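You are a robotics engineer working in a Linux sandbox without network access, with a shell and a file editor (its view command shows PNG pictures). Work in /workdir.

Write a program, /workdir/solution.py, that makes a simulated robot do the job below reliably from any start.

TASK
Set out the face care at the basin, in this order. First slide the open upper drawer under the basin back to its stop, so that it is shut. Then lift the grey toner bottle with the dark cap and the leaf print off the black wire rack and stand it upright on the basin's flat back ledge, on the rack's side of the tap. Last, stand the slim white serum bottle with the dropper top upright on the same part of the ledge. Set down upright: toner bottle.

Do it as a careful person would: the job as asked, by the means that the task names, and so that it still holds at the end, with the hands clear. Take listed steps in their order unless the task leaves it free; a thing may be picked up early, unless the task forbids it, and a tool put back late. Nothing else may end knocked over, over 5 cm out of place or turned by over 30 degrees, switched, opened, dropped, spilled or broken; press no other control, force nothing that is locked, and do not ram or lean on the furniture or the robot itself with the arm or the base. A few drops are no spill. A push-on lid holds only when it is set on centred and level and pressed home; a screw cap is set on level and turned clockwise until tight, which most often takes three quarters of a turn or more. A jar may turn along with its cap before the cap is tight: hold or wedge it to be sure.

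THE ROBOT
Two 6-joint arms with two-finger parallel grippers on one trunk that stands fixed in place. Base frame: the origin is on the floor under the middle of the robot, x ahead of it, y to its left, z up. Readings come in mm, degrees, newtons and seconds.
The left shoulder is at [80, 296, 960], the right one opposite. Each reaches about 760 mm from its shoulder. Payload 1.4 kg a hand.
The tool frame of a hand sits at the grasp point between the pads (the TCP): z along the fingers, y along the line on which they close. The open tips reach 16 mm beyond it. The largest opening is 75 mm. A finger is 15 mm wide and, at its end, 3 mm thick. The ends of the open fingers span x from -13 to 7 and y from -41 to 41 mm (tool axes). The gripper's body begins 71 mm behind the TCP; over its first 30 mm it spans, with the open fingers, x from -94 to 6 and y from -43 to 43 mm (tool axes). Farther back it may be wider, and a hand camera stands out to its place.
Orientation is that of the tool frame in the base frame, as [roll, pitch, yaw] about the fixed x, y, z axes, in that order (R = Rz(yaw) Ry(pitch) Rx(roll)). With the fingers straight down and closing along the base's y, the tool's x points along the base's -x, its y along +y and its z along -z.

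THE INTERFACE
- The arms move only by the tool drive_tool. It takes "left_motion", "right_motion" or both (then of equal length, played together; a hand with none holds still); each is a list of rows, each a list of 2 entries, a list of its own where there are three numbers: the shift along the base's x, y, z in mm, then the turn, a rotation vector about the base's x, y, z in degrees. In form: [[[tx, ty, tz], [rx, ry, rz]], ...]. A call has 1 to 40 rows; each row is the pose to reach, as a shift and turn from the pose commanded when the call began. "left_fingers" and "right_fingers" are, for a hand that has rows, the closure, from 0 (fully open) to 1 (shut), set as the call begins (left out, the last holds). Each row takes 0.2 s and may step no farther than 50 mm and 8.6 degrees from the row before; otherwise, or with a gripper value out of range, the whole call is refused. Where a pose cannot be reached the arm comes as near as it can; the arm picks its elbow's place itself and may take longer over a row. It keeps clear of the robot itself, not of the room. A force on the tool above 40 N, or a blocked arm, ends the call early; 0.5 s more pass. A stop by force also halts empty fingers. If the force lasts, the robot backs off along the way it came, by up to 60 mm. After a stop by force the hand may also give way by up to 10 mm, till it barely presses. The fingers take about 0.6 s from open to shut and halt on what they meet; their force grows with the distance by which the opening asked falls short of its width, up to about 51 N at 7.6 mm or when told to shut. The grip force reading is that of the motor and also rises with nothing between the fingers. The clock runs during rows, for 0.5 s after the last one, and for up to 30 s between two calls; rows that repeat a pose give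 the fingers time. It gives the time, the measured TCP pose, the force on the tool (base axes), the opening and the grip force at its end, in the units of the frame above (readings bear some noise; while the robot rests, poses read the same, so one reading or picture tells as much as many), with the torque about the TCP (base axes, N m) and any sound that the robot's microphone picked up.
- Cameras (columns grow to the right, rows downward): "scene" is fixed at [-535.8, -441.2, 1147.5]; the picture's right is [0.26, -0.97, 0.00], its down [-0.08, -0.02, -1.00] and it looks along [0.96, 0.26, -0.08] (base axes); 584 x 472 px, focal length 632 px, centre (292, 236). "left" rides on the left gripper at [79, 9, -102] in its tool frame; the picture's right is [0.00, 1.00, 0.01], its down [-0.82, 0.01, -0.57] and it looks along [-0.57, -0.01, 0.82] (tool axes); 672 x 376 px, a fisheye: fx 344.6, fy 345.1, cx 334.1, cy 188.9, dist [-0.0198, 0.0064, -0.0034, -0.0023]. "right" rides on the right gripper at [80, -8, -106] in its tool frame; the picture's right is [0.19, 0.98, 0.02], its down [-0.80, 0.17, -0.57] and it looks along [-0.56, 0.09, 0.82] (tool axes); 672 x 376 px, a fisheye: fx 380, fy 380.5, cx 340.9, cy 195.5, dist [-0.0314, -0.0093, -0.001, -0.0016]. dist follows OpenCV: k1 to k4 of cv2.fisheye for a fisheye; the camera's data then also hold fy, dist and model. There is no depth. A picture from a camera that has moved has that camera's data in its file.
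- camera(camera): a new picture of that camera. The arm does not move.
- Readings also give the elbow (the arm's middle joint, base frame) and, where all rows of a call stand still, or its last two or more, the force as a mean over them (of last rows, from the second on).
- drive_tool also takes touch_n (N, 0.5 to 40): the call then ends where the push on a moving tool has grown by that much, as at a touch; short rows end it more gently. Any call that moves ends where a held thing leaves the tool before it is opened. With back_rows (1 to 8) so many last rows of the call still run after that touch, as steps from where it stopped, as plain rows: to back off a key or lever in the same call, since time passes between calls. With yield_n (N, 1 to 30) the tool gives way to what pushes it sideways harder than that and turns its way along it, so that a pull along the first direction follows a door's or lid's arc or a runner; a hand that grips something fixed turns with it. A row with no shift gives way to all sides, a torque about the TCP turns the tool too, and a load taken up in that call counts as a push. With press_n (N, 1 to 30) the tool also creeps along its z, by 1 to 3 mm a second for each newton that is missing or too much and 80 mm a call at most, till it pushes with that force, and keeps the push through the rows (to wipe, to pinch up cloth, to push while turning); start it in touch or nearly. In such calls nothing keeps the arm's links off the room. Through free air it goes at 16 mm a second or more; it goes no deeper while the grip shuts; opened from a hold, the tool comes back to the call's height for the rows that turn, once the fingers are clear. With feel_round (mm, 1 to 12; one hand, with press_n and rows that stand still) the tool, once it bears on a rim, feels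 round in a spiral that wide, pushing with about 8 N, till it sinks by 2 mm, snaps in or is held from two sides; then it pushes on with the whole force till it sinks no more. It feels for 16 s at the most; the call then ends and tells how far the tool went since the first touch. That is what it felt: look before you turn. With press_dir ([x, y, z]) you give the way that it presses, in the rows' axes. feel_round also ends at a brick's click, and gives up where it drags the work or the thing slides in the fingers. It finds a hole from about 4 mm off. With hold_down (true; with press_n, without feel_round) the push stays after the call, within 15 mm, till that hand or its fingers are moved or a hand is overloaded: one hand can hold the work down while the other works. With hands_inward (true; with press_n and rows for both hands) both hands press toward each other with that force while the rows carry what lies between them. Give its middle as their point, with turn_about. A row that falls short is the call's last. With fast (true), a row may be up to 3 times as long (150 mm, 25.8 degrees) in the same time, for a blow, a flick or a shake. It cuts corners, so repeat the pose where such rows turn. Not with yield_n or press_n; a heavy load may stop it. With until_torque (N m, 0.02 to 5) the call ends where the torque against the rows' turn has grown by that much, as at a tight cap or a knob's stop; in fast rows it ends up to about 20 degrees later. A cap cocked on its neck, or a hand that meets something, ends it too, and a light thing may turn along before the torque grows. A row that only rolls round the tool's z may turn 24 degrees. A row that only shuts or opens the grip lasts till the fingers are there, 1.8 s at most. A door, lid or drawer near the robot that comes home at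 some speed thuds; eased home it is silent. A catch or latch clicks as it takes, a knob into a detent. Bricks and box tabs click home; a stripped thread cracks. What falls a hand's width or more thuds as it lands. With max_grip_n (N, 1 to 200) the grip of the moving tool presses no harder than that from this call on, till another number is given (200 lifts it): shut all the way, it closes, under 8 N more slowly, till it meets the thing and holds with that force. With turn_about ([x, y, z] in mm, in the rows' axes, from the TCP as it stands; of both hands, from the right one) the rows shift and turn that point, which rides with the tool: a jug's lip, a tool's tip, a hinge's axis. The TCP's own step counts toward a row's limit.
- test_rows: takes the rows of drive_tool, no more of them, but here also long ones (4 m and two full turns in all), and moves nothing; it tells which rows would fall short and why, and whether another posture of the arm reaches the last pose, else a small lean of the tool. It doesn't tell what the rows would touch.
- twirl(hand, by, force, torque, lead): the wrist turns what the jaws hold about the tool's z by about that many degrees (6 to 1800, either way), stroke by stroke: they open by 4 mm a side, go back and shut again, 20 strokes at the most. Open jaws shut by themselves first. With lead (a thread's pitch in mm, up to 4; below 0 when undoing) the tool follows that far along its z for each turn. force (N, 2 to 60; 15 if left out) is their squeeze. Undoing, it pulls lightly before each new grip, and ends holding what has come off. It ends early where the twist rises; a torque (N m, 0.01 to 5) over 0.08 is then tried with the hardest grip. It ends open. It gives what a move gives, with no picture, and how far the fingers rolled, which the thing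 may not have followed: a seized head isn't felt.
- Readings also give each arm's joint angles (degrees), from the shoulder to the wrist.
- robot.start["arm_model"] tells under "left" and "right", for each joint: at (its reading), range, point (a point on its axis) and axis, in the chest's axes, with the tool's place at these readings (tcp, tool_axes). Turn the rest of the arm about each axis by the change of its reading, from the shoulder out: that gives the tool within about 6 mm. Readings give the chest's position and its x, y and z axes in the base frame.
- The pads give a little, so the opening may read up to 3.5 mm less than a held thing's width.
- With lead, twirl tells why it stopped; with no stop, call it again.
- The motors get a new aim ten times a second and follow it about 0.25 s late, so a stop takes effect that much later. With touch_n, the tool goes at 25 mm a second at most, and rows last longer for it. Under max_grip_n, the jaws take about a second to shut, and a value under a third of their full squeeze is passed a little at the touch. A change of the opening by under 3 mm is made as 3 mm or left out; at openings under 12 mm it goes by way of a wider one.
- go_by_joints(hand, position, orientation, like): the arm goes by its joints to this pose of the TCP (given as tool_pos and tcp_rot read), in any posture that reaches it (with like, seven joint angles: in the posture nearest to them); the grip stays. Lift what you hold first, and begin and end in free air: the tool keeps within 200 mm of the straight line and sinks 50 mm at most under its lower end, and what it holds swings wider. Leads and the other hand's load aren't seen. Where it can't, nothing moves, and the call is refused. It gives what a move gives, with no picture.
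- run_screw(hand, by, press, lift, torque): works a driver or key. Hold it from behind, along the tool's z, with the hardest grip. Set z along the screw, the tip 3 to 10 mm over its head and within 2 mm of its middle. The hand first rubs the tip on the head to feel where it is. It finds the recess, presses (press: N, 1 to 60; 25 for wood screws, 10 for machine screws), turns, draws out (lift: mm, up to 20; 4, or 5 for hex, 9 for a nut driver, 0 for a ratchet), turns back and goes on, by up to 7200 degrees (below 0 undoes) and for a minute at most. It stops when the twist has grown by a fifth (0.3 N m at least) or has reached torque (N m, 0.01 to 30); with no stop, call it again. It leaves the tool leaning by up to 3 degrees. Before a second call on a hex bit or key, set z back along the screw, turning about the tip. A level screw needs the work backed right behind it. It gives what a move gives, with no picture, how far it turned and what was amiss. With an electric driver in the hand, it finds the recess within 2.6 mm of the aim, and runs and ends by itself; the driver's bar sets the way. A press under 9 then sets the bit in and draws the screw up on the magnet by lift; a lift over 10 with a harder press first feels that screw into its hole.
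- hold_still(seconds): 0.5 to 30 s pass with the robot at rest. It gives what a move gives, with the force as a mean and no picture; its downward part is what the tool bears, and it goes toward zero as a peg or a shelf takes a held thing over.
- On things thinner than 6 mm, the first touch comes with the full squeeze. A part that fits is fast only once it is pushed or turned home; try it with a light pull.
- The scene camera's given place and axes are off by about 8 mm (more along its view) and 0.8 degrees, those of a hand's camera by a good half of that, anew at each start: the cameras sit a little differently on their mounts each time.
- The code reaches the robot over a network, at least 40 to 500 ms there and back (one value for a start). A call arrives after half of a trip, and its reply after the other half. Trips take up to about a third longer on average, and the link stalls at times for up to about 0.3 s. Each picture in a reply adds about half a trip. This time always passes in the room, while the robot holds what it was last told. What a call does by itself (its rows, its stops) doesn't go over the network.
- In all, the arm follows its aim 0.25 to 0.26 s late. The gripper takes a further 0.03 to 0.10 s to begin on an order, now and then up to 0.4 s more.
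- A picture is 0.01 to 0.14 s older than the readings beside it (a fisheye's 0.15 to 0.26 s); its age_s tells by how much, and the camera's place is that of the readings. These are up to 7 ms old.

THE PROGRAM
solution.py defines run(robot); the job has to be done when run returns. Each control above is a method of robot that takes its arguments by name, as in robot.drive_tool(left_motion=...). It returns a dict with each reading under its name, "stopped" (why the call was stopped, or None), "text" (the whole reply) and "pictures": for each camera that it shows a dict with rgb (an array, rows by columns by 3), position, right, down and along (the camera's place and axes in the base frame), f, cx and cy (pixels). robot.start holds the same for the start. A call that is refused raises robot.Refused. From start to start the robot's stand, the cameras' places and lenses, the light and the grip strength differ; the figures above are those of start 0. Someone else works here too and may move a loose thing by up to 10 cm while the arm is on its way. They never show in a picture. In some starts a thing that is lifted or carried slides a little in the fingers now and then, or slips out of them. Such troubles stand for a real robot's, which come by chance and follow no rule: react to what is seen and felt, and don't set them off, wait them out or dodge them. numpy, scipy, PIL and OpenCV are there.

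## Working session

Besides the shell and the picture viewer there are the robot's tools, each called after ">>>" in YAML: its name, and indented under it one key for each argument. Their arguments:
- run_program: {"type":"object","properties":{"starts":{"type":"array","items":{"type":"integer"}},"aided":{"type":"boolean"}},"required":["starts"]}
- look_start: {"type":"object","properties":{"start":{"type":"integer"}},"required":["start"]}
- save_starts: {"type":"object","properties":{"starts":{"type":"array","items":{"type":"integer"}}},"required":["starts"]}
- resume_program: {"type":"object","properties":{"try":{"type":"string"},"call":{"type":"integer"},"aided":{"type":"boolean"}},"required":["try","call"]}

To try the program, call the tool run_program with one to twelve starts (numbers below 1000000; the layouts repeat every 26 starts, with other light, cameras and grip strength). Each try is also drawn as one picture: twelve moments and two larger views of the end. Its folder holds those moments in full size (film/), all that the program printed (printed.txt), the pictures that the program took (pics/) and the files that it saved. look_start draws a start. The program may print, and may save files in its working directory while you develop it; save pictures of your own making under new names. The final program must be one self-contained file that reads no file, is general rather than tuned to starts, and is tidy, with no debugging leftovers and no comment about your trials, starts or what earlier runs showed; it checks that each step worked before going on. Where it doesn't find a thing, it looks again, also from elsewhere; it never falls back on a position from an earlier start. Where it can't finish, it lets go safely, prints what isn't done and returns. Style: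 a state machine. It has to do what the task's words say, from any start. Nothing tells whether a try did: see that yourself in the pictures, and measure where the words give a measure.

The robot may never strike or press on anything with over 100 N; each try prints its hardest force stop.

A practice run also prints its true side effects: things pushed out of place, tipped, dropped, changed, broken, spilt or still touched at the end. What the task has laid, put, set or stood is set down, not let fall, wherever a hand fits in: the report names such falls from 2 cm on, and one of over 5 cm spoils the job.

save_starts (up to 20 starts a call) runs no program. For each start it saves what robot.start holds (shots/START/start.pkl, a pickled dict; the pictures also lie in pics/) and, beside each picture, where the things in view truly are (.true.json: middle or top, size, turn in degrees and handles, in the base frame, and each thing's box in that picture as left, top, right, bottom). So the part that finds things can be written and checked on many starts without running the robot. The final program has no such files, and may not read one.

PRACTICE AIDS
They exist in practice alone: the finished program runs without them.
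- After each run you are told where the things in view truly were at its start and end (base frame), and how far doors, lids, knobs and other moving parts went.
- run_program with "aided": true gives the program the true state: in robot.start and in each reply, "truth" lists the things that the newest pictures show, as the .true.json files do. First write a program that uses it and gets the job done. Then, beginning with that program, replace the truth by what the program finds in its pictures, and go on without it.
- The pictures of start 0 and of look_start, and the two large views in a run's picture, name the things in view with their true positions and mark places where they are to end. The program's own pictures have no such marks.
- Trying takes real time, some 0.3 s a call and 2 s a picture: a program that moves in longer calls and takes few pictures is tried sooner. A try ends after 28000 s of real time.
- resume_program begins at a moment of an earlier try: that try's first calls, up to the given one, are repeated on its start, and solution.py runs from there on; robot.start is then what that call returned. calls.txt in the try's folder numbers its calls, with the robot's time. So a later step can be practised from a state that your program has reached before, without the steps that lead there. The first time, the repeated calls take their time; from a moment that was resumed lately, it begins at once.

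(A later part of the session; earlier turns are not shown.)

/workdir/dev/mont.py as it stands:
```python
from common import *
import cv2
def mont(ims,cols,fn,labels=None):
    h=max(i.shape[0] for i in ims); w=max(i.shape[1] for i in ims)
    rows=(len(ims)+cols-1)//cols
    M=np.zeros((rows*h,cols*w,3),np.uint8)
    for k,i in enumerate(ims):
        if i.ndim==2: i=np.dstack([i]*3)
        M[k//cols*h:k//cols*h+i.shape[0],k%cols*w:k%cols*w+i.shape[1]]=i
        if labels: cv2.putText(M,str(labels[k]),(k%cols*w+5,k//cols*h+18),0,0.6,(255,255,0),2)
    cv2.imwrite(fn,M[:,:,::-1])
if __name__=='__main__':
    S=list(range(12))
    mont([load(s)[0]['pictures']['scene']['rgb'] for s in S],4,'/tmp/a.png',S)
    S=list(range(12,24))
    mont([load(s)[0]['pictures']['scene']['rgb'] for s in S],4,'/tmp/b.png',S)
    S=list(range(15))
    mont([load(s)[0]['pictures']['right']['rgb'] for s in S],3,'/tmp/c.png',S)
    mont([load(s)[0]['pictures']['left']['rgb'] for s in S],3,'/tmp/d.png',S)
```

```bash
cd /workdir/dev && cat parts/p3.py
```

```text
# ------------------------------------------------------------------------ the arms and the room

class Arm:
    """Moves one arm along true joint angles, making up for its offsets, backlash, friction and load."""

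    def __init__(self, world, name):
        self.world, self.belief, self.name, self.side = world, world.belief, name, SIDES[name]
        self.sent = self.reading()
        self.home = joints_for(self.sent, self.side)
        self.way, self.sag, self.bearing = np.zeros((3, 6))
        self.weight = 0
        self.window = View(world.robot.start["pictures"][name])
        self.bracket = inv(self.sent) @ self.window.given
        self.sightings = 0
        self.unknowns = [(name, part) for part in ("offset", "play", "backlash", "tool", "camera")]
        self.belief.assume((name, "offset"), 0, [1, 2, 2, 2, 2, 2])
        self.belief.assume((name, "play"), 0, [.15] * 6)
        self.belief.assume((name, "backlash"), [.15, .06, .04, .05, .08, .1], [.06] * 6)
        self.belief.assume((name, "tool"), 0, [1, 1, 1, .3, .3, .3])
        self.belief.assume((name, "camera"), 0, [3, 3, 6, .5, .5, .5])
        self.hide_fingers(self.window)

    def feel(self, what):
        return np.array(self.world.readings[f"{self.name}_{what}"])

    @property
    def gap(self):
        return float(self.feel("finger_gap"))

    def reading(self):
        return frame(Rotation.from_euler("xyz", self.feel("tcp_rot"), degrees=True).as_matrix(), self.feel("tool_pos"))

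    def error(self):
        offset, play, backlash = (self.belief[name] for name in self.unknowns[:3])
        return offset + play - backlash * self.way

    def joints(self):
        return joints_for(self.reading(), self.side) + self.error()

    def hand(self):
        """The tool's true pose in the room."""
        return inv(self.world.room()) @ links(self.joints(), self.side)[3] @ nudge(self.belief[self.name, "tool"])

    def mount(self):
        """The camera's true pose in the tool frame."""
        return inv(nudge(self.belief[self.name, "tool"])) @ self.bracket @ nudge(self.belief[self.name, "camera"])

    def solve(self, poses):
        return joints_for(self.world.room() @ poses @ inv(nudge(self.belief[self.name, "tool"])), self.side)

    def hand_balls(self):
        return np.vstack([LINK_BALLS[3], carried(self.mount(), np.array([(0, 0, -13, 16)]))])

    def balls(self, joints, gap):
        """Links, camera and fingers as balls in the base frame."""
        shapes = LINK_BALLS[:3] + (np.vstack([self.hand_balls(), finger_balls(gap)]),)
        return np.concatenate([carried(pose, shape) for pose, shape in zip(links(joints, self.side), shapes)], -2)

    def hide_fingers(self, view):
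        for shape in finger_shapes(self.gap):
            view.hide_shape(into(self.mount(), shape))

    def picture(self):
        """A new view. The first ones also tell, by the fingers, how the camera sits on the hand."""
        view = View(self.world.robot.camera(camera=self.name)["pictures"][self.name])
        if self.sightings < 2 and self.gap > 50:
            edges = finger_edges(self.gap)
            self.sightings += self.belief.absorb(view, self.mount, lambda: edges, self.unknowns[3:], 50) > 0
        self.hide_fingers(view)
        return view

    def send(self, poses, gap=None, **options):
        rows = np.concatenate([between(a, b, 24) for a, b in zip([self.sent, *poses], poses)])
        if gap is not None:
            options[self.name + "_fingers"] = float(np.clip(1 - gap / FULL_GAP, 0, 1))
        for first in range(0, len(rows), 40):
            batch = rows[first:first + 40]
            turns = Rotation.from_matrix(batch[:, :3, :3] @ self.sent[:3, :3].T).as_rotvec(degrees=True)
            options[self.name + "_motion"] = np.stack([batch[:, :3, 3] - self.sent[:3, 3], turns], 1).tolist()
            self.world.readings = self.world.robot.drive_tool(**options)
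            self.sent = batch[-1]
            if self.world.readings["stopped"]:
                self.sent, (self.sag, self.bearing) = self.reading(), np.zeros((2, 6))
                raise Setback(f"the {self.name} arm was stopped: {self.world.readings['stopped']}")

    def set_gap(self, gap, **options):
        self.send([self.sent] * 4, gap, **options)

    def relax(self):
        """Stays where it is, without pressing or bearing anything."""
        self.weight, self.bearing = 0, np.zeros(6)
        self.send([links(joints_for(self.reading(), self.side) + self.sag, self.side)[3]])

    def follow(self, path, gap=None, insist=.4):
        """Leads each joint by its friction and load. A share of what it then lacks is added to later moves."""
        start = at = self.joints()
        order, orders = joints_for(self.sent, self.side) - self.bearing, []
        for goal in path:
            going = np.abs(goal - at) > np.where((goal - at) * self.way > 0, .03, JOINT_FRICTION / 3)
            self.way, at = np.where(going, np.sign(goal - at), self.way), np.where(going, goal, at)
            friction = JOINT_FRICTION * np.interp(np.abs(goal - start), (1, 5), (.85, 1.1))
            order = np.where(going, goal - self.error() + self.sag + self.way * friction, order)
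            self.bearing = JOINT_GIVE * self.weight * levers(goal, self.side)[:, 2]
            orders.append(np.clip(order + self.bearing, JOINT_LOW - JOINT_SPARE, JOINT_HIGH + JOINT_SPARE))
        self.send(links(np.array(orders), self.side)[3], gap)
        self.sag = self.sag + insist * (at - self.joints()) * (orders[-1] == order + self.bearing)

    def glide(self, *poses, step=8, **options):
        """Moves the hand through the poses in straight lines."""
        path = self.solve(np.concatenate([between(a, b, step) for a, b in zip([self.hand(), *poses], poses)]))
        if joint_room(path).min() < -8:
            raise Setback("the way is out of reach")
        self.follow(path, **options)

    def settle(self, pose, tolerance=1.3):
        for _ in range(4):
            miss = twist_of(inv(pose) @ self.hand())
            if max(norm(miss[:3]), norm(miss[3:])) < tolerance:
                break
            self.glide(pose, step=5)


class World:
    """All that is known of the room and the robot."""

    def __init__(self, robot):
        self.robot, self.readings, self.belief = robot, robot.start, Belief()
        self.random = self.belief.random
        self.arms = [Arm(self, name) for name in SIDES]
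        self.belief.assume("scene", 0, [7, 7, 12, .7, .7, .7])
        self.opening = None
        self.floors = {}
        self.looked = {arm: arm.home for arm in self.arms}

    def room(self):
        """The room frame in the base frame."""
        *place, yaw = self.belief["room"]
        return shift(*place) @ turn("z", yaw)

    def bottle(self, name):
        """Foot, radius and height of a standing bottle."""
        x, y, radius, height = self.belief[name]
        return vector(x, y, self.floors[name]), radius, height

    def other(self, arm):
        return self.arms[arm is self.arms[0]]

    def fixtures(self):
        return np.vstack([FURNITURE, drawer_solids(self.opening or 0)])

    def things(self, but=None):
        """The bottles as solids; while none is known, all the space over the rack."""
        if not self.floors:
            return np.array([(33, 192, -26, 70, RACK_FLOOR, 340, 0)])
        return np.vstack([np.zeros((0, 7))] + [bottle_solids(BOTTLES[name], *self.bottle(name))
                                               for name in self.floors if name != but])

    def body(self, arm):
        """The trunk and the other arm as solids in the base frame."""
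        other = self.other(arm)
        x, y, z, r = other.balls(other.joints(), other.gap).T
        return np.vstack([TRUNK, vector(x, x, y, y, z - r, z + r, r)[(r > 8) | (np.arange(len(r)) % 8 == 3)]])

    def clearances(self, arm, joints, gap, solids):
        """For each of the arm's balls, its distance from the solids and from the rest of the robot."""
        if len(joints) > 500:
            return np.concatenate([self.clearances(arm, part, gap, solids) for part in np.array_split(joints, 4)])
        balls = arm.balls(joints, gap)[..., 2:, :]
        shoulder = (60, 60, -300 * arm.side, -300 * arm.side, 890, 980, 50)
        return np.minimum(gaps(carried(inv(self.room()), balls), solids).min(-1, initial=999),
                          gaps(balls, np.vstack([self.body(arm), shoulder])).min(-1) - SELF_MARGIN)

    def scene_picture(self):
        view = View(self.robot.camera(camera="scene")["pictures"]["scene"])
        for arm in self.arms:
            view.hide_balls(carried(inv(view.given), arm.balls(arm.joints(), arm.gap)))
        return view

    def guess_room(self, views):
        """Tries all stands from which the rack can be reached, and assumes the one that suits the views.

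        All views tell by their large surfaces; the first one also tells by its edges.
        """
        view = views[0]
        x, y, heading = self.random.uniform((-450, -1150, -10), (900, -350, 220), (200000, 3)).T
        stands = shift(x, y, -BASIN_HEIGHT) @ turn("z", heading)
        shoulders = out_of(stands, np.array([(60, 300, 960), (60, -300, 960)]))
        stands = stands[(norm(shoulders - (60, 0, 200), axis=-1).min(1) < 850) & (shoulders[..., 1].max(1) < -150)]
        merit = view.score(FURNITURE_EDGES[::5], stands @ view.given, 16)
        best = np.argsort(-merit)[:3000]
        for kept, spread, reach in ((400, 1, 12), (200, .6, 12), (100, .5, 6), (50, .3, 6), (10, .2, 3)):
            merit = merit[best] + 20 * sum(each.resemblance(stands[best]) for each in views)
            twists = spread * self.random.normal(size=(12000, 6)) * (20, 20, 12, .7, .7, 3)
            twists[::12000 // kept] = 0
            stands = nudge(twists) @ np.repeat(stands[best[np.argsort(-merit)[:kept]]], 12000 // kept, 0)
            oddness = (stands[:, :2, 2] ** 2).sum(1) / .014 ** 2 + (stands[:, 2, 3] + BASIN_HEIGHT) ** 2 / 20 ** 2
            merit = view.score(FURNITURE_EDGES[::3], stands @ view.given, reach) - .5 * oddness
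            best = merit.reshape(kept, -1).argmax(1) + np.arange(kept) * (12000 // kept)
        room = inv(stands[merit.argmax()])
        self.belief.assume("room", [*room[:3, 3], heading_of(room[:, 0])], [30, 30, 20, 3])

    def study(self, view, arm=None, least=25):
        """Fits the furniture and the known bottles to a view; tells how many edge samples agree."""
        def camera():
            return arm.hand() @ arm.mount() if arm else inv(self.room()) @ view.given @ nudge(self.belief["scene"])

        def outline():
            parts = [FURNITURE_EDGES]
            for name in names:
                foot, radius, height = self.bottle(name)
                parts.append(bottle_edges(BOTTLES[name], shift(*foot), radius, height, eye))
            return np.vstack(parts)

        names = list(self.floors) if arm else []
        if arm:
            other = self.other(arm)
            view.hide_balls(carried(inv(self.room() @ camera()), other.balls(other.joints(), other.gap)))
            keep = .95 * np.exp(-norm(arm.joints() - self.looked[arm]) / 60)
            self.belief.loosen((arm.name, "play"), np.array([.12, .2, .2, .25, .15, .15]) * np.sqrt(1 - keep ** 2), keep)
            self.belief.loosen("room", [.3, .3, .3, .03])
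            self.looked[arm] = arm.joints()
        for name in names:
            self.belief.loosen(name, [.5, .5, .05, .2])
        eye = camera()[:3, 3]
        bare = sight_gaps(outline()[:, :3], eye, self.things()) > -2
        agreeing = self.belief.absorb(view, camera, lambda: outline()[bare],
                                      ["room", *(arm.unknowns if arm else ["scene"]), *names], least)
        view.pose = camera()
        return agreeing

    def drawer_opening(self, view):
        """How far the drawer is out, or None if the view doesn't show its handle."""
        openings = np.arange(-6., 290)
        merit = view.score(drawer_edges(0), shift(y=openings) @ view.pose, 3)
        return openings[merit.argmax()] if merit.max() > 15 else None

    def likeness(self, name, feet, height, views, span=2):
        values, shares = np.swapaxes([view.likeness(BOTTLES[name], frame(place=feet), height, span) for view in views], 0, 1)
        return (values * shares ** 2).sum(0) / np.maximum((shares ** 2).sum(0), .6 * len(views))

    def looks_like(self, name, view):
        """How much the view shows the bottle where it is believed to stand, and the share of it in view."""
        foot, _, height = self.bottle(name)
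        feet = foot + self.random.normal(size=(200, 3))
        values, shares = view.likeness(BOTTLES[name], frame(place=feet), np.full(200, height), 2)
        return values.max(), shares.mean()

    def locate(self, name, views):
        """Searches all free flat places for the standing bottle, and keeps it if it is there."""
        kind, taken = BOTTLES[name], self.things() if self.floors else np.zeros((0, 7))
        feet = np.vstack([vector(*grid(np.arange(x0, x1, 3), np.arange(y0, y1, 5), [z])) for x0, x1, y0, y1, z in FLOORS])
        feet = feet[gaps(np.insert(feet + 30 * Z, 3, kind.radius, 1), taken).min(1, initial=0) > -8]
        heights = np.full(len(feet), kind.height)
        merit = self.likeness(name, feet, heights, views, 4)
        for spread, span in ((3, 3), (1.5, 2), (.7, 1.5)):
            picks = self.random.choice(np.argsort(-merit)[:25], 2000)
            change = spread * self.random.normal(size=(2000, 3))
            feet, heights = feet[picks] + change * (1, 1, 0), heights[picks] + change[:, 2]
            merit = self.likeness(name, feet, heights, views, span) - 8 * (heights / kind.height - 1) ** 2
        if merit.max() > LIKE:
            x, y, self.floors[name] = feet[merit.argmax()]
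            self.belief.assume(name, [x, y, kind.radius, heights[merit.argmax()]], [2, 4, .6, 2.5])
        return merit.max()

    def survey(self, views, floor):
        """Forgets what stood on that floor, and looks in the views for all bottles whose place is unknown."""
        self.floors = {name: level for name, level in self.floors.items() if level != floor}
        for name in BOTTLES:
            if name not in self.floors:
                self.locate(name, views)


class Load:
    """A bottle in the fingers. Its print tells, from picture to picture, how it slides in them."""

    def __init__(self, arm, name, grasp):
        self.arm, self.name, self.grasp = arm, name, grasp
        foot, radius, height = arm.world.bottle(name)
        self.origin = shift(*foot) @ turn("z", heading_of(arm.hand()[:, 2]))
        self.seat = inv(arm.hand()) @ self.origin @ shift(z=grasp.level)
        self.seat[1, 3] = 0
        self.slip = np.zeros(6)
        level, way = arm.world.random.uniform((.15, -.8), (.95, .8), (1500, 2)).T
        girth = radius * np.interp(level, *BOTTLES[name].profile.T[:2])
        self.skin = np.float32(vector(-girth * np.cos(way), girth * np.sin(way), level * height))
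        self.remember(arm.picture())

    def grip(self, slip=None):
        """The pose of the bottle's foot in the tool frame; its x points the way of the fingers."""
        return self.seat @ nudge(self.slip if slip is None else slip) @ shift(z=-self.grasp.level)

    def foot(self):
        return self.arm.hand() @ self.grip()

    def tool_at(self, feet):
        return feet @ inv(self.grip())

    def reserve(self):
        """How much farther it can slide before the fingers lose it."""
        return self.grasp.reserve + self.slip[2]

    def remember(self, view):
        camera, foot = self.arm.hand() @ self.arm.mount(), self.foot()
        places = out_of(foot, self.skin)
        bare = sight_gaps(places, camera[:3, 3], np.vstack([FURNITURE, self.arm.world.things(but=self.name)])) > 3
        bare &= view.shows(into(camera, places)) > 0
        self.view, self.marks, self.cells = view, self.skin[bare], view.cells(view.pixel(into(camera, places[bare])))

    def track(self, view):
        random, sigma, best = self.arm.world.random, np.array([1.5, .5, 12, 1, 3, 2]), np.zeros((1, 6))
        for spread, blur in ((1, 4), (.4, 2.5), (.2, 1.5), (.1, 1.5)):
            tries = np.vstack([best, random.choice(best, 800) + spread * sigma * random.normal(size=(800, 6))])
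            tries = tries[tries[:, 2] < 4]
            cells = view.cells(view.pixel(out_of(np.float32(inv(self.arm.mount()) @ self.grip(self.slip + tries)), self.marks)))
            seen = view.free[cells]
            fit = (unit(view.detail(blur)[cells] * seen) * unit(self.view.detail(blur)[self.cells] * seen)).sum(1)
            best = tries[np.argsort(.015 * ((tries / sigma) ** 2).sum(1) - fit)[:15]]
        if fit.max() > .3:
            self.slip = self.slip + best[0]
            self.remember(view)
        return fit.max()
```

```bash
cd /workdir/dev && cat parts/p4.py
```

```text
# ------------------------------------------------------------------------------------ planning

FINGERS = len(finger_balls(0))
RUN_UP = 25             # from where the hand closes in on the drawer
STANDOFF = 80           # from where the hand closes in on a bottle
PLAY = 8                # how much wider than the bottle the fingers open
LOWEST_GRIP = 44        # keeps the fingers over the rack's rail
SKIM, LIFT = 7, 38      # how high a bottle is moved within the rack, and out of it
HOVER = 22              # how high it arrives over the ledge
SLIDE = 15              # how far it may sink in the fingers unseen
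WISHES = {"toner": (-50, 0, 0), "serum": (15, 0, 0)}
Push = namedtuple("Push", "cost arm shut")
Grasp = namedtuple("Grasp", "cost level width reserve heading pitch depth")


def crowding(clearance, wanted):
    return np.maximum(0, 1 - clearance / wanted) ** 2


def strain(joints):
    return crowding(joint_room(joints), 25) + 10 * crowding(joint_room(joints), 6)


def plan_route(world, arm, goal, gap, margin=25):
    """Joint rows to the goal through free air, by way of a point in between where needed."""
    start, solids = arm.joints(), np.vstack([world.fixtures(), world.things()])
    weights = np.array([1, 1, .8, .5, .4, .2])
    ends = world.clearances(arm, np.array([start, goal]), gap, solids).min(1) - 3

    def rows(vias, count):
        return np.concatenate([np.linspace(start, vias, count, axis=-2), np.linspace(vias, goal, count, axis=-2)], -2)

    best = vias = (start + goal)[None] / 2
    for spread in (10, 20, 40, 40, 20, 10, 5, 0):
        path = rows(vias, 12)
        wanted = np.minimum(ends[0] + norm((path - start) * weights, axis=-1), ends[1] + norm((path - goal) * weights, axis=-1))
        clear = world.clearances(arm, path.reshape(-1, 6), gap, solids).min(1).reshape(len(vias), -1)
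        lack = (np.minimum(wanted, margin) - clear).max(1).clip(0)
        order = np.argsort(30 * lack + norm(np.diff(path, axis=1) * weights, axis=-1).sum(1))
        best = vias[order[:3]]
        if lack[order[0]] == 0:
            break
        vias = world.random.choice(best, 100) + spread * world.random.normal(size=(100, 6))
        vias = np.vstack([best, vias.clip(JOINT_LOW + 6, JOINT_HIGH - 10)])
    if clear[order[0]].min() < min(4, *ends):
        raise Setback("there is no clear way")
    legs = ((start, best[0]), (best[0], goal))
    return np.vstack([np.linspace(a, b, int(norm((b - a) * np.sqrt(weights)) / 3) + 2)[1:] for a, b in legs])


def plan_look(world, arm, targets, eye, margin=25):
    """Joints at which the hand's camera, as near to eye as may be, sees the targets past the open fingers."""
    count, mount = 8000, arm.mount()
    eyes = eye + world.random.normal(size=(count, 3)) * world.random.uniform(15, 130, (count, 1))
    x, y, z = (targets.mean(0) - eyes).T
    heading, pitch, roll = 14 * world.random.normal(size=(3, count))
    poses = aim(eyes, angle(y, x) + heading, angle(-z, np.hypot(x, y)) + 33 + pitch, roll) @ shift(*-mount[:3, 3])
    joints = arm.solve(poses)
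    cost = norm(eyes - eye, axis=1) / 100 + 8 * (1 - arm.window.shows(into(poses @ mount, targets)).mean(1)) + strain(joints)
    best = np.argsort(cost)[:1200]
    clear = world.clearances(arm, joints[best], FULL_GAP, np.vstack([world.fixtures(), world.things()])).min(1)
    sight = out_of(world.room(), np.linspace(eyes[best], targets.mean(0), 12, axis=1))
    blocked = gaps(np.insert(sight, 3, 25, -1), world.body(arm)).min((1, 2)) < 0
    choice = np.argmin(cost[best] + 30 * crowding(clear, 1.5 * margin) + 3 * blocked)
    if clear[choice] < margin / 2 or joint_room(joints[best[choice]]) < 0:
        raise Setback("there is no place to look from")
    return joints[best[choice]]


def plan_push(world, arm):
    """The pose at which the shut fingers hold the drawer against its stop, with room and little give.

    They may bear on its face or on its handle, but must still do so if they are a little high or low.
    """
    low, high = (LIP_LEFT + 25, -165, 30, 0, -180), (LIP_RIGHT - 25, -100, 150, 90, 180)
    x, z, heading, pitch, roll = world.random.uniform(low, high, (20000, 5)).T
    poses = aim(vector(x, LIP_FRONT, z), heading, pitch, roll) @ shift(z=-15)
    openings = np.linspace(0, world.opening + RUN_UP, 3)
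    poses = poses[joint_room(arm.solve(shift(y=-openings)[:, None] @ poses)).min(0) > 4]
    fingers = carried(shift(z=(0, -6, 6))[:, None] @ poses, finger_balls(0))
    on_handle = np.abs(fingers[..., 2] - (LIP_LOW + LIP_HIGH) / 2) < (LIP_HIGH - LIP_LOW + fingers[..., 3]) / 2
    free = (np.where(on_handle, LIP_FRONT, DRAWER_FACE) - fingers[..., 1] - fingers[..., 3]).min(-1)
    poses = (shift(y=free[0]) @ poses)[np.ptp(free, axis=0) < 7]
    close = gaps(carried(poses, np.vstack([arm.hand_balls(), finger_balls(0)])), FURNITURE).min((1, 2))
    poses, close = poses[close > 6][:1500], close[close > 6][:1500]
    if not len(poses):
        return Push(np.inf, arm, None)
    joints = arm.solve(shift(y=-openings)[:, None] @ poses)
    cost = strain(joints).max(0) + 8 * crowding(close, 16)
    for opening, stage in zip(openings, joints):
        clear = world.clearances(arm, stage, 0, np.vstack([FURNITURE, drawer_solids(min(opening, world.opening))]))
        cost += 6 * crowding(clear[:, :-FINGERS].min(1), 35)
    cost += norm(levers(joints[0], arm.side) @ world.room()[:3, 1] / (8, 8, 8, 1, 1, 1), axis=1)
    return Push(cost.min(), arm, poses[cost.argmin()])


def hold(feet, level, heading, pitch, depth):
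    """Tool poses that have a bottle at feet depth mm beyond the grasp point, at that level."""
    return aim(feet + vector(0, 0, level), heading, pitch) @ shift(2, 0, -depth)


def bottle_balls(world, name):
    kind, (_, _, radius, height) = BOTTLES[name], world.belief[name]
    levels, ways = np.linspace(radius, height - 8, 9), np.arange(8) * np.pi / 4
    girths = np.minimum(radius * np.interp(levels / height, *kind.profile.T[:2]), height - levels)
    return np.vstack([vector(0, 0, levels, girths), vector((radius - 3) * np.cos(ways), (radius - 3) * np.sin(ways), 3, 3)])


def rate_spots(world, arm, name, level, pitch, others):
    """Costs and foot poses for standing the bottle on the ledge when it is held at that level and pitch."""
    radius, headings = world.belief[name][2], np.arange(50, 175, 8)
    x, y = grid(*(np.linspace(-1, 1, n) * (half - radius - 7) for half, n in zip(LEDGE, (13, 5))))
    feet = vector(x, y, 0)
    poses = hold(feet[:, None], level + np.array([0, HOVER + 5])[:, None, None], headings, pitch, 5)
    joints = arm.solve(poses)
    beside = gaps(vector(x, y, 30, radius), others).min(1, initial=99)
    cost = strain(joints).max(0) + (norm(feet - WISHES[name], axis=1) / 100 + 8 * crowding(beside, 22))[:, None]
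    solids = np.vstack([FURNITURE, others])
    rough = cost + 8 * crowding(gaps(carried(poses, arm.hand_balls()), solids).min((0, 3, 4)), 16)
    places = np.argsort(rough.min(1))[:20]
    ways = rough[places].argmin(1)
    clear = world.clearances(arm, joints[:, places, ways], 2 * radius + PLAY, solids).min((0, 2))
    return cost[places, ways] + 8 * crowding(clear, 16), frame(place=feet[places]) @ turn("z", headings[ways])


def plan_spot(world, load, later):
    """The foot pose on the ledge that suits the held bottle and leaves a good place for the later ones."""
    name, others = load.name, world.things(but=load.name)
    costs, spots = rate_spots(world, load.arm, name, load.grasp.level, load.grasp.pitch, others)
    for i in np.flatnonzero(costs < costs.min() + 5):
        taken = np.vstack([others, bottle_solids(BOTTLES[name], spots[i, :3, 3], *world.belief[name][2:])])
        for other in set(later) & set(world.floors):
            costs[i] += min(rate_spots(world, load.arm, other, LOWEST_GRIP, 10, taken)[0].min() - 20, 0) / 2
    return spots[costs.argmin()]


def plan_grasp(world, arm, name, foot, aside=None):
    """The grasp, on the body or on the cap, that keeps clearest of the neighbours.

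    Unless the bottle is only to be moved aside, the grasp should also bear a slide and suit the ledge.
    """
    kind, (_, _, radius, height) = BOTTLES[name], world.belief[name]
    borders, widths = kind.profile[:, 0] * height, kind.profile[:, 1] * 2 * radius
    heading, pitch, depth = grid(np.arange(44, 180, 3), np.arange(-18, 43, 3), (3, 9))
    pitches, others, grasps = np.arange(-18, 43, 6), world.things(but=name), []
    onward = shift(z=LIFT) if aside is None else shift(*aside - foot + Z * SKIM)
    for row, level in ((0, max(LOWEST_GRIP, borders[1] - 34)), (0, borders[1] - 18), (kind.neck, borders[kind.neck] + 10.5)):
        reserve = borders[row + 1] - level + 9
        poses = hold(foot, level, heading, pitch, depth)
        joints = arm.solve(np.array([poses, poses @ shift(z=-15), poses @ shift(z=-35), onward @ poses]))
        cost = strain(joints).max(0) + strain(arm.solve(poses @ shift(z=-STANDOFF))).clip(0, 4) / 4
        cost += (2 * depth / widths[row]) ** 2 + abs(pitch - 20) / 80
        if aside is None:
            cost += np.interp(pitch, pitches, [rate_spots(world, arm, name, level, p, others)[0].min() for p in pitches])
            cost += 12 * crowding(reserve, 42)
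        best = np.argsort(cost)[:600]
        cost, joints = cost[best], joints[:, best].reshape(-1, 6)
        for solids, weight in ((world.fixtures(), 8), (others, 2.5)):
            clear = world.clearances(arm, joints, widths[row] + PLAY, solids)
            clear[:, :-FINGERS] /= 2
            cost += weight * crowding(clear.min(1).reshape(4, -1).min(0), 7)
        i = best[cost.argmin()]
        grasps.append(Grasp(cost.min() if joint_room(arm.solve(poses[i])) > 0 else np.inf,
                            level, widths[row], reserve, heading[i], pitch[i], depth[i]))
    return min(grasps)


def plan_elbow_room(world, name):
    """A place close by on the same floor, as far as may be from the bottle's tall neighbours."""
    foot, radius, height = world.bottle(name)
    feet = foot + vector(*grid(np.arange(-24, 25, 2), np.arange(-24, 25, 2), [0]))
    others = world.things(but=name)
    ways = np.insert(np.linspace(foot, feet, 4, axis=1) + Z * (radius + 6), 3, radius, -1)
    clear = gaps(ways, np.vstack([FURNITURE, others])).min(-1)
    room = gaps(np.insert(feet + Z * height, 3, radius, -1), others).min(-1, initial=99)
    cost = 4 * crowding(clear[:, -1], 6) + (clear[:, 0] - clear.min(1)) + 4 * crowding(room, 28) + norm(feet - foot, axis=1) / 80
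    return feet[cost.argmin()]


def plan_carry(world, load, spot):
    """Poses of the bottle's foot from where it is to just over the spot: up, across, down and in."""
    arm, foot = load.arm, load.foot()
    first, last = np.r_[foot[:3, 3], heading_of(foot[:, 0])], np.r_[spot[:3, 3] + Z * HOVER, heading_of(spot[:, 0])]
    solids, balls = np.vstack([world.fixtures(), world.things(but=load.name)]), bottle_balls(world, load.name)
    slid = balls[-8:] - (0, 0, SLIDE, 0)

    def feet_at(points):
        return frame(place=points[..., :3]) @ turn("z", points[..., 3])

    def judge(ways, whole):
        feet = feet_at(np.linspace(ways[:, :-1], ways[:, 1:], 9, axis=2)[:, :, :-1].reshape(len(ways), -1, 4))
        joints = arm.solve(load.tool_at(feet))
        cost = 4 * crowding(gaps(carried(feet, balls), solids).min((-1, -2)), 12) + strain(joints) / 2
        cost += 1.5 * crowding(gaps(carried(feet, slid), solids).min((-1, -2)).clip(0), 8)
        if whole:
            clear = world.clearances(arm, joints.reshape(-1, 6), arm.gap, solids).min(1)
            cost += 2 * crowding(clear, 12).reshape(cost.shape)
        lengths = np.repeat(norm(np.diff(ways, axis=1), axis=-1), 8, 1) / 8
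        return cost.max(1) + ((cost + .15) * lengths).sum(1) / 40

    count = 600
    bearing, distance, lift = world.random.uniform((0, 15, 30), (2 * np.pi, 110, 52), (count, 3)).T
    ways = np.tile([first, first, last, last, last], (count, 1, 1))
    ways[:, 1] += vector(distance * np.cos(bearing), distance * np.sin(bearing), 0, world.random.normal(0, 12, count))
    ways[:, 2:4] += world.random.normal(size=(count, 1, 4)) * (25, 25, 0, 10)
    ways[:, :3, 2] = first[2] + lift[:, None]
    best = ways[np.argsort(np.concatenate([judge(part, False) for part in np.split(ways, 6)]))[:40]]
    free = np.array([(0, 0, .6, 0), *[(1, 1, 1, 1)] * 3, (0, 0, 0, 0)])
    for spread in (14, 10, 7, 5, 4, 3):
        change = spread * free * world.random.normal(size=(80, 5, 4)) * world.random.integers(2, size=(80, 5, 1))
        ways = np.concatenate([best, world.random.choice(best, 80) + change])
        best = ways[np.argsort(judge(ways, True))[:5]]
    return feet_at(best[0])
```

```bash
cd /workdir/dev && cat parts/p5.py; cat tail.py; cat ed.py; cat pv.py
```

```text
# --------------------------------------------------------------------------- the state machine

STEPS = {"drawer": "shutting the drawer", "toner": "standing the toner on the ledge",
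         "serum": "standing the serum on the ledge"}
SHUT_WITHIN, PUSH_LIMIT, LEAST_RESERVE, SETBACKS = 4, 34, 14, 8


def block(xs, ys, zs):
    return vector(*grid(np.linspace(*xs, 7), np.linspace(*ys, 2), np.linspace(*zs, 4)))


# What is to be seen, and two places to see it from.
RACK_SIGHT = block((45, 185), (-10, 55), (165, 310)), (220, -260, 230), (20, -270, 230)
LEDGE_SIGHT = block((-90, 90), (-40, 40), (0, 130)), (40, -280, 110), (190, -240, 120)


class Job:
    """Each state is a method that returns the next one; a Setback leads to recover."""

    def __init__(self, robot):
        self.robot, self.world = robot, World(robot)
        self.todo, self.setbacks = list(STEPS), 0
        self.restart = self.find_room
        self.arm = self.lifter = self.grasp = self.aside = self.load = self.way = self.spot = None
        self.pushed, self.edged = False, set()

    def run(self):
        state = self.restart
        while state and self.setbacks < SETBACKS + 4:
            try:
                state = state()
            except (Setback, self.robot.Refused) as trouble:
                print(f"{state.__name__}: {trouble}")
                self.setbacks += 1
                state = self.recover
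        print("Not done: " + ", ".join(STEPS[step] for step in self.todo) if self.todo else "The job is done.")

    def travel(self, joints, gap=FULL_GAP, margin=25):
        if gap < self.arm.gap - 3:
            self.arm.set_gap(gap)
        self.arm.follow(plan_route(self.world, self.arm, joints, gap, margin), gap)

    def look(self, targets, eye, margin=25, least=25):
        """Looks from near eye; the more has gone wrong, the farther afield."""
        eye = eye + 25 * min(self.setbacks, 2) * self.world.random.normal(size=3)
        self.travel(plan_look(self.world, self.arm, targets, eye, margin), margin=margin)
        view = self.arm.picture()
        if not self.world.study(view, self.arm, least):
            raise Setback("the furniture is not where it was expected")
        return view

    def use(self, arm):
        if self.arm not in (None, arm):
            self.travel(self.arm.home)
        self.arm = arm

    def withdraw(self):
        """Draws the hand back along the fingers, as far as the arm can follow."""
        poses = self.arm.hand() @ shift(z=-np.arange(0, STANDOFF + 1, 10))
        joints = self.arm.solve(poses)
        clear = self.world.clearances(self.arm, joints, self.arm.gap, self.world.fixtures()).min(1)
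        fit = (joint_room(joints) > min(0, joint_room(joints[0]) - 1)) & (clear > min(4, clear[0] - 2))
        self.arm.glide(poses[fit.cumprod() > 0][-1])

    def stands_on_ledge(self, name):
        if self.world.floors.get(name) != 0:
            return False
        foot, radius, _ = self.world.bottle(name)
        return (np.abs(foot[:2]) + radius - 3 < LEDGE).all()

    def watch_load(self):
        """Makes sure that the bottle is still held, and sees how it sits."""
        if self.arm.gap < 6:
            raise Setback(f"the {self.load.name} has left the fingers")
        view = self.arm.picture()
        self.load.track(view)
        return view

    def find_room(self):
        world = self.world
        for arm in world.arms if self.setbacks else ():
            arm.send([arm.sent @ turn("z", 25 * (-1) ** self.setbacks)])
        view = world.scene_picture()
        world.guess_room([view] + [arm.picture() for arm in world.arms])
        if not world.study(view, least=120):
            raise Setback("the basin is not in sight")
        opening = world.drawer_opening(view)
        world.opening = 100 if opening is None else opening
        self.lifter = world.arms[int(world.room()[1, 3] > 0)]
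        self.use(self.lifter)
        self.look(block((-200, 150), (0, 60), (0, 190)), (100, -400, 200), 45, 120)
        return self.measure_drawer

    def measure_drawer(self):
        world, self.restart = self.world, self.measure_drawer
        pushed, self.pushed = self.pushed, False
        if not pushed:
            push = min((plan_push(world, arm) for arm in world.arms), key=lambda p: p.cost + (p.arm is not self.arm))
            if push.arm is not self.arm:
                self.use(push.arm)
                self.look(block((-300, 100), (-100, 60), (0, 190)), (-100, -480, 170), 45, 120)
        view = self.look(block((LIP_LEFT, LIP_RIGHT), (LIP_FRONT - world.opening - 20, -330), (-100, 0)), (-100, -600, 120))
        opening = world.drawer_opening(view)
        if opening is None:
            raise Setback("the drawer's handle is not in sight")
        world.opening = opening
        if opening <= SHUT_WITHIN:
            self.todo.remove("drawer")
            return self.find_bottles
        if pushed:
            raise Setback(f"the drawer is still {opening:.0f} mm out")
        return self.push_drawer

    def push_drawer(self):
        world, arm = self.world, self.arm
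        shut = plan_push(world, arm).shut
        if shut is None:
            raise Setback("the drawer is out of reach")
        self.travel(arm.solve(shift(y=-world.opening - 25) @ shut), gap=0)
        sag, out = arm.sag, world.opening + 25
        for _ in range(40):
            arm.glide(shift(y=np.clip(out / 4, 6, 14) - out) @ shut, step=4, insist=.8)
            before, out = out, shut[1, 3] - arm.hand()[1, 3]
            if out < -4 or (out < 6 and before - out < 1.5) or norm(arm.feel("force")) > PUSH_LIMIT:
                break
        arm.sag, world.opening, self.pushed = sag, max(out, 0), True
        arm.glide(shift(y=-out - 60) @ shut)
        return self.measure_drawer

    def find_bottles(self):
        world, self.restart = self.world, self.find_bottles
        self.use(self.lifter)
        views = [self.look(RACK_SIGHT[0], eye) for eye in RACK_SIGHT[1:]]
        world.survey(views, RACK_FLOOR)
        if len(world.floors) < len(BOTTLES) or world.floors[self.todo[0]] == 0:
            world.survey([self.look(LEDGE_SIGHT[0], eye) for eye in LEDGE_SIGHT[1:]], 0)
        for name in self.todo[:1] if self.setbacks else BOTTLES:
            if name not in world.floors:
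                raise Setback(f"the {name} is not seen standing anywhere")
        return self.check_ledge if self.stands_on_ledge(self.todo[0]) else self.choose_grasp

    def choose_grasp(self):
        """A bottle that is hemmed in is first moved a little aside, if it can then be taken more safely."""
        world, arm, name = self.world, self.arm, self.todo[0]
        foot = world.bottle(name)[0]
        self.grasp, self.aside = plan_grasp(world, arm, name, foot), None
        if self.grasp.cost > 2 and name not in self.edged:
            aside = plan_elbow_room(world, name)
            first, second = plan_grasp(world, arm, name, foot, aside), plan_grasp(world, arm, name, aside)
            if first.cost / 2 + second.cost + 1.5 < self.grasp.cost:
                self.grasp, self.aside = first, aside
        if self.grasp.cost == np.inf:
            raise Setback(f"the {name} is out of reach")
        return self.approach

    def approach(self):
        world, arm, name, grasp = self.world, self.arm, self.todo[0], self.grasp

        def target(back):
            return hold(world.bottle(name)[0], grasp.level, grasp.heading, grasp.pitch, grasp.depth + back)

        far = next((back for back in range(STANDOFF, 45, -10) if joint_room(arm.solve(target(back))) > 1), 45)
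        self.travel(arm.solve(target(far)), grasp.width + PLAY)
        for back in (far, 40, 20, 0):
            arm.settle(target(back), 1.5 + back / 30)
            view = arm.picture()
            world.study(view, arm)
            for other in world.floors if back == far and not self.setbacks else [name]:
                likeness, share = world.looks_like(other, view)
                if likeness < LIKE / 2 and share > (.3 if other == name else .9):
                    raise Setback(f"the {other} is no longer where it was")
        arm.settle(target(0))
        return self.grip

    def grip(self):
        arm, name = self.arm, self.todo[0]
        arm.set_gap(0)
        if not -4 < arm.gap - self.grasp.width < 3:
            raise Setback(f"the {name} is not squarely in the fingers")
        self.load, arm.weight = Load(arm, name, self.grasp), BOTTLES[name].weight
        return self.lift if self.aside is None else self.edge_aside

    def edge_aside(self):
        load = self.load
        self.edged.add(load.name)
        self.spot = frame(load.origin[:3, :3], self.aside)
        self.arm.glide(*load.tool_at(shift(z=SKIM) @ np.array([load.foot(), self.spot])), step=4)
        return self.set_down

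    def lift(self):
        world, arm, load = self.world, self.arm, self.load
        self.spot = plan_spot(world, load, self.todo[1:])
        top, *self.way = plan_carry(world, load, self.spot)
        arm.glide(load.tool_at(top))
        self.watch_load()
        if load.reserve() < LEAST_RESERVE and self.setbacks < SETBACKS - 2 and norm((top - load.origin)[:2, 3]) < 5:
            print(f"lift: the {load.name} has slid in the fingers and is put back for a new grip")
            self.spot, self.setbacks = load.origin, self.setbacks + 1
            return self.set_down
        arm.settle(load.tool_at(top), 6)
        return self.carry

    def carry(self):
        self.arm.glide(*self.load.tool_at(np.array(self.way)), step=10)
        return self.set_down

    def set_down(self):
        world, arm, load = self.world, self.arm, self.load
        world.floors.pop(load.name, None)
        world.study(self.watch_load(), arm)
        above = shift(z=6) @ load.tool_at(self.spot)
        arm.settle(above, 2.5)
        start = arm.hand()[2, 3]
        for depth in range(7, 35, 3):
            arm.glide(shift(z=start - above[2, 3] - depth) @ above, step=3, insist=0)
            if depth - (start - arm.hand()[2, 3]) > (5 if load.foot()[2, 3] < self.spot[2, 3] + 3 else 12):
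                break
        else:
            raise Setback(f"nothing bears the {load.name}")
        return self.release

    def release(self):
        world, arm, name = self.world, self.arm, self.load.name
        arm.relax()
        world.floors[name] = self.spot[2, 3]
        world.belief.assume(name, [*self.load.foot()[:2, 3], *world.belief[name][2:]], [2.5, 2.5, .3, 1])
        self.load = None
        arm.set_gap(arm.gap + PLAY)
        self.withdraw()
        return self.check_ledge if world.floors[name] == 0 else self.find_bottles

    def check_ledge(self):
        world, step = self.world, self.todo[0]
        view = self.look(*LEDGE_SIGHT[:2])
        if any(floor == 0 and world.looks_like(name, view)[0] < LIKE for name, floor in world.floors.items()):
            world.survey([view, self.look(*LEDGE_SIGHT[::2])], 0)
        self.todo = [name for name in WISHES if not self.stands_on_ledge(name)]
        if step in self.todo:
            raise Setback(f"the {step} is not standing on the ledge")
        return self.find_bottles if self.todo else None

    def recover(self):
        """A held bottle is taken on to the ledge. An empty hand backs off, and the step begins anew."""
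        arm = self.arm
        if self.load and arm.gap > 6:
            self.watch_load()
            return self.lift
        if self.load:
            self.world.floors.pop(self.load.name, None)
            self.load = None
        if arm:
            arm.relax()
            if self.grasp and arm.gap < self.grasp.width + PLAY - 3:
                arm.set_gap(max(arm.gap, self.grasp.width) + PLAY)
            if arm.gap < FULL_GAP - 5:
                self.withdraw()
        return self.restart if self.setbacks < SETBACKS else None


def run(robot):
    Job(robot).run()


# ======== development logging ========
import pickle, time, traceback
np.set_printoptions(precision=1, suppress=True, linewidth=200)
_G = []; _JL = []; _L = []; _N = [0]; _REC = []; _J = [None]
def log(*a): _L.append(' '.join(('%.2f' % x if isinstance(x, (float, np.floating)) else str(x)) for x in a))
def hpr(M):
    h = angle(M[1, 2], M[0, 2]); p = angle(-M[2, 2], np.hypot(*M[:2, 2])); r = inv(aim(M[:3, 3], h, p)) @ M
    return np.r_[M[:3, 3], h, p, angle(r[1, 0], r[0, 0])]
def _draw(view, pose, edges, tag=''):
    im = ((view.picture['rgb'] / 255.) ** .75 * 255).astype(np.uint8)
    if edges is not None:
        r, c = view.cells(view.pixel(into(pose, edges[:, :3]))); ok = view.free[r, c] > 0; im[r[ok], c[ok]] = (255, 0, 0)
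    if 'dist' in view.picture: im = im[::-1, ::-1]
    _N[0] += 1; cv2.imwrite(f'v{_N[0]:02d}.jpg', im[:, :, ::-1], [1, 92])
def _wrap(cls, name, after):
    f = getattr(cls, name) if cls else globals()[name]
    def g(*a, **k):
        r = f(*a, **k); after(r, *a, **k); return r
    g.__name__ = name
    if cls: setattr(cls, name, g)
    else: globals()[name] = g
_ab = Belief.absorb
def _absorb(self, view, camera, edges, names, least):
    arm = _J[0].arm; ok = arm is not None; h = arm.hand() if ok else None
    n = _ab(self, view, camera, edges, names, least); _draw(view, camera(), edges(), '')
    log(f'   v{_N[0]:02d} n', n, 'jump', twist_of(inv(h) @ arm.hand())[:3] if ok else '', *[f'{k[:2]}{self[k]}' for k in names if k in ('toner', 'serum', 'slip')])
    return n
Belief.absorb = _absorb
_wrap(World, 'locate', lambda r, w, name, views, *a: log('   locate', name, r, name in w.floors and (w.belief[name], int(w.floors[name]))))
_wrap(World, 'drawer_opening', lambda r, w, v: log('   opening', r))
_wrap(None, 'plan_grasp', lambda r, *a: log('   grasp', np.array(r)))
_wrap(Load, 'track', lambda r, l, v: (_draw(v, inv(l.grip()) @ l.arm.mount(), l.marks), log(f'   v{_N[0]:02d} track', r, l.slip, len(l.marks))))
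_wrap(World, 'looks_like', lambda r, w, n, v: log('   like', n, *r))
_wrap(None, 'plan_push', lambda r, *a: log('   push', r.arm.name, r.cost, None if r.shut is None else hpr(r.shut)))
class _Robot:
    def __init__(s, r): s.r = r; s.start = r.start; s.Refused = r.Refused; _REC.append(('start', {}, r.start))
    def __getattr__(s, n):
        def f(**k):
            r = getattr(s.r, n)(**k); _REC.append((n, k, r)); return r
        return f
_sd = Arm.send
def _send(self, poses, gap=None, **k):
    try: _sd(self, poses, gap, **k)
    finally:
        R = self.world.readings; tr = ''
        for t in R.get('truth', []):
            if t['name'] == 'upper vanity drawer' and _J[0].todo[:1] == ['drawer']: tr += f" dr {t['now']}"
            if t['name'].endswith('bottle') and t['centre'][2] > 760 and t.get('tilt', 0) > 1: tr += f" {t['name'].split()[-2][:3]}tilt {t['tilt']}"
        if _J[0].load: tr += f" foot {_J[0].load.foot()[:3, 3]}"
        snd = [l for l in R['text'].split('\n') if 'sound' in l.lower() or 'heard' in l.lower()]
        log('  ', len(_REC) - 1, f"t{R['time']:.0f}", self.name[0], len(poses), hpr(self.hand()), 'F', (self.world.room()[:3, :3].T @ self.feel('force')).round().astype(int), 'g', self.gap, tr, R['stopped'] or '', *snd)
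Arm.send = _send
for _n in [n for n, f in vars(Job).items() if callable(f) and f.__code__.co_argcount == 1 and n not in ('run', 'withdraw', 'watch_load')]:
    def _mk(n, f):
        def g(self): log(n); return f(self)
        g.__name__ = n; return g
    setattr(Job, _n, _mk(_n, getattr(Job, _n)))
_fo = Arm.follow
def _follow(self, path, *a, **k):
    q = self.joints(); _fo(self, path, *a, **k)
    _JL.append((len(_REC) - 1, q, path[-1], self.joints(), joints_for(self.sent, self.side) - joints_for(self.reading(), self.side), self.way, self.sag, self.bearing))
Arm.follow = _follow
def run(robot):
    try:
        _J[0] = Job(_Robot(robot)); _J[0].run()
    except Exception: print(traceback.format_exc()[-700:])
    finally:
        open('out.txt', 'w').write(__import__('re').sub(' +', ' ', '\n'.join(_L)).replace('[ ', '[').replace('array', '') + '\n'); pickle.dump(_JL, open('jl.pkl', 'wb')); pickle.dump(_REC, open('rec.pkl', 'wb'))
import glob,re
def rep(a,b):
    n=0
    for f in sorted(glob.glob('/workdir/dev/parts/p?.py')):
        s=open(f).read(); k=s.count(a); n+=k
        if k: open(f,'w').write(s.replace(a,b))
    if n!=1: print('!! count',n,a[:60])
def fn(name,new):
    """replace def name (top level or method)"""
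    n=0
    for f in sorted(glob.glob('/workdir/dev/parts/p?.py')):
        L=open(f).read().split('\n')
        for i,l in enumerate(L):
            if l.strip().startswith('def '+name):
                ind=len(l)-len(l.lstrip()); j=i+1
                while j<len(L) and (not L[j].strip() or len(L[j])-len(L[j].lstrip())>ind): j+=1
                if new:
                    while not L[j-1].strip(): j-=1
                L[i:j]=new.strip('\n').split('\n') if new else []; open(f,'w').write('\n'.join(L)); n+=1; break
    if n!=1: print('!! count',n,name)
import sys,glob,cv2,numpy as np,pickle,os
from mont import mont
# pv.py run cols item... ; item = call number or vNN
if os.path.exists('/tmp/a.png'): os.remove('/tmp/a.png')
r=sys.argv[1]; cols=int(sys.argv[2]); ims=[]; C={}
for it in sys.argv[3:]:
    rr=r
    if ':' in it: rr,it=it.split(':')
    if it[0]=='v': im=cv2.imread(f'../runs/{rr}/{it}.jpg')[:,:,::-1]
    else:
        if rr not in C: C[rr]=pickle.load(open(f'../runs/{rr}/rec.pkl','rb'))
        (k,p),=C[rr][int(it)][2]['pictures'].items(); im=((p['rgb']/255.)**.7*255).astype(np.uint8)
        if k!='scene': im=im[::-1,::-1]
    if cols>3 and im.shape[1]==672: im=im[:,170:510]
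    ims.append(im)
mont(ims,cols,'/tmp/a.png',sys.argv[3:])
```

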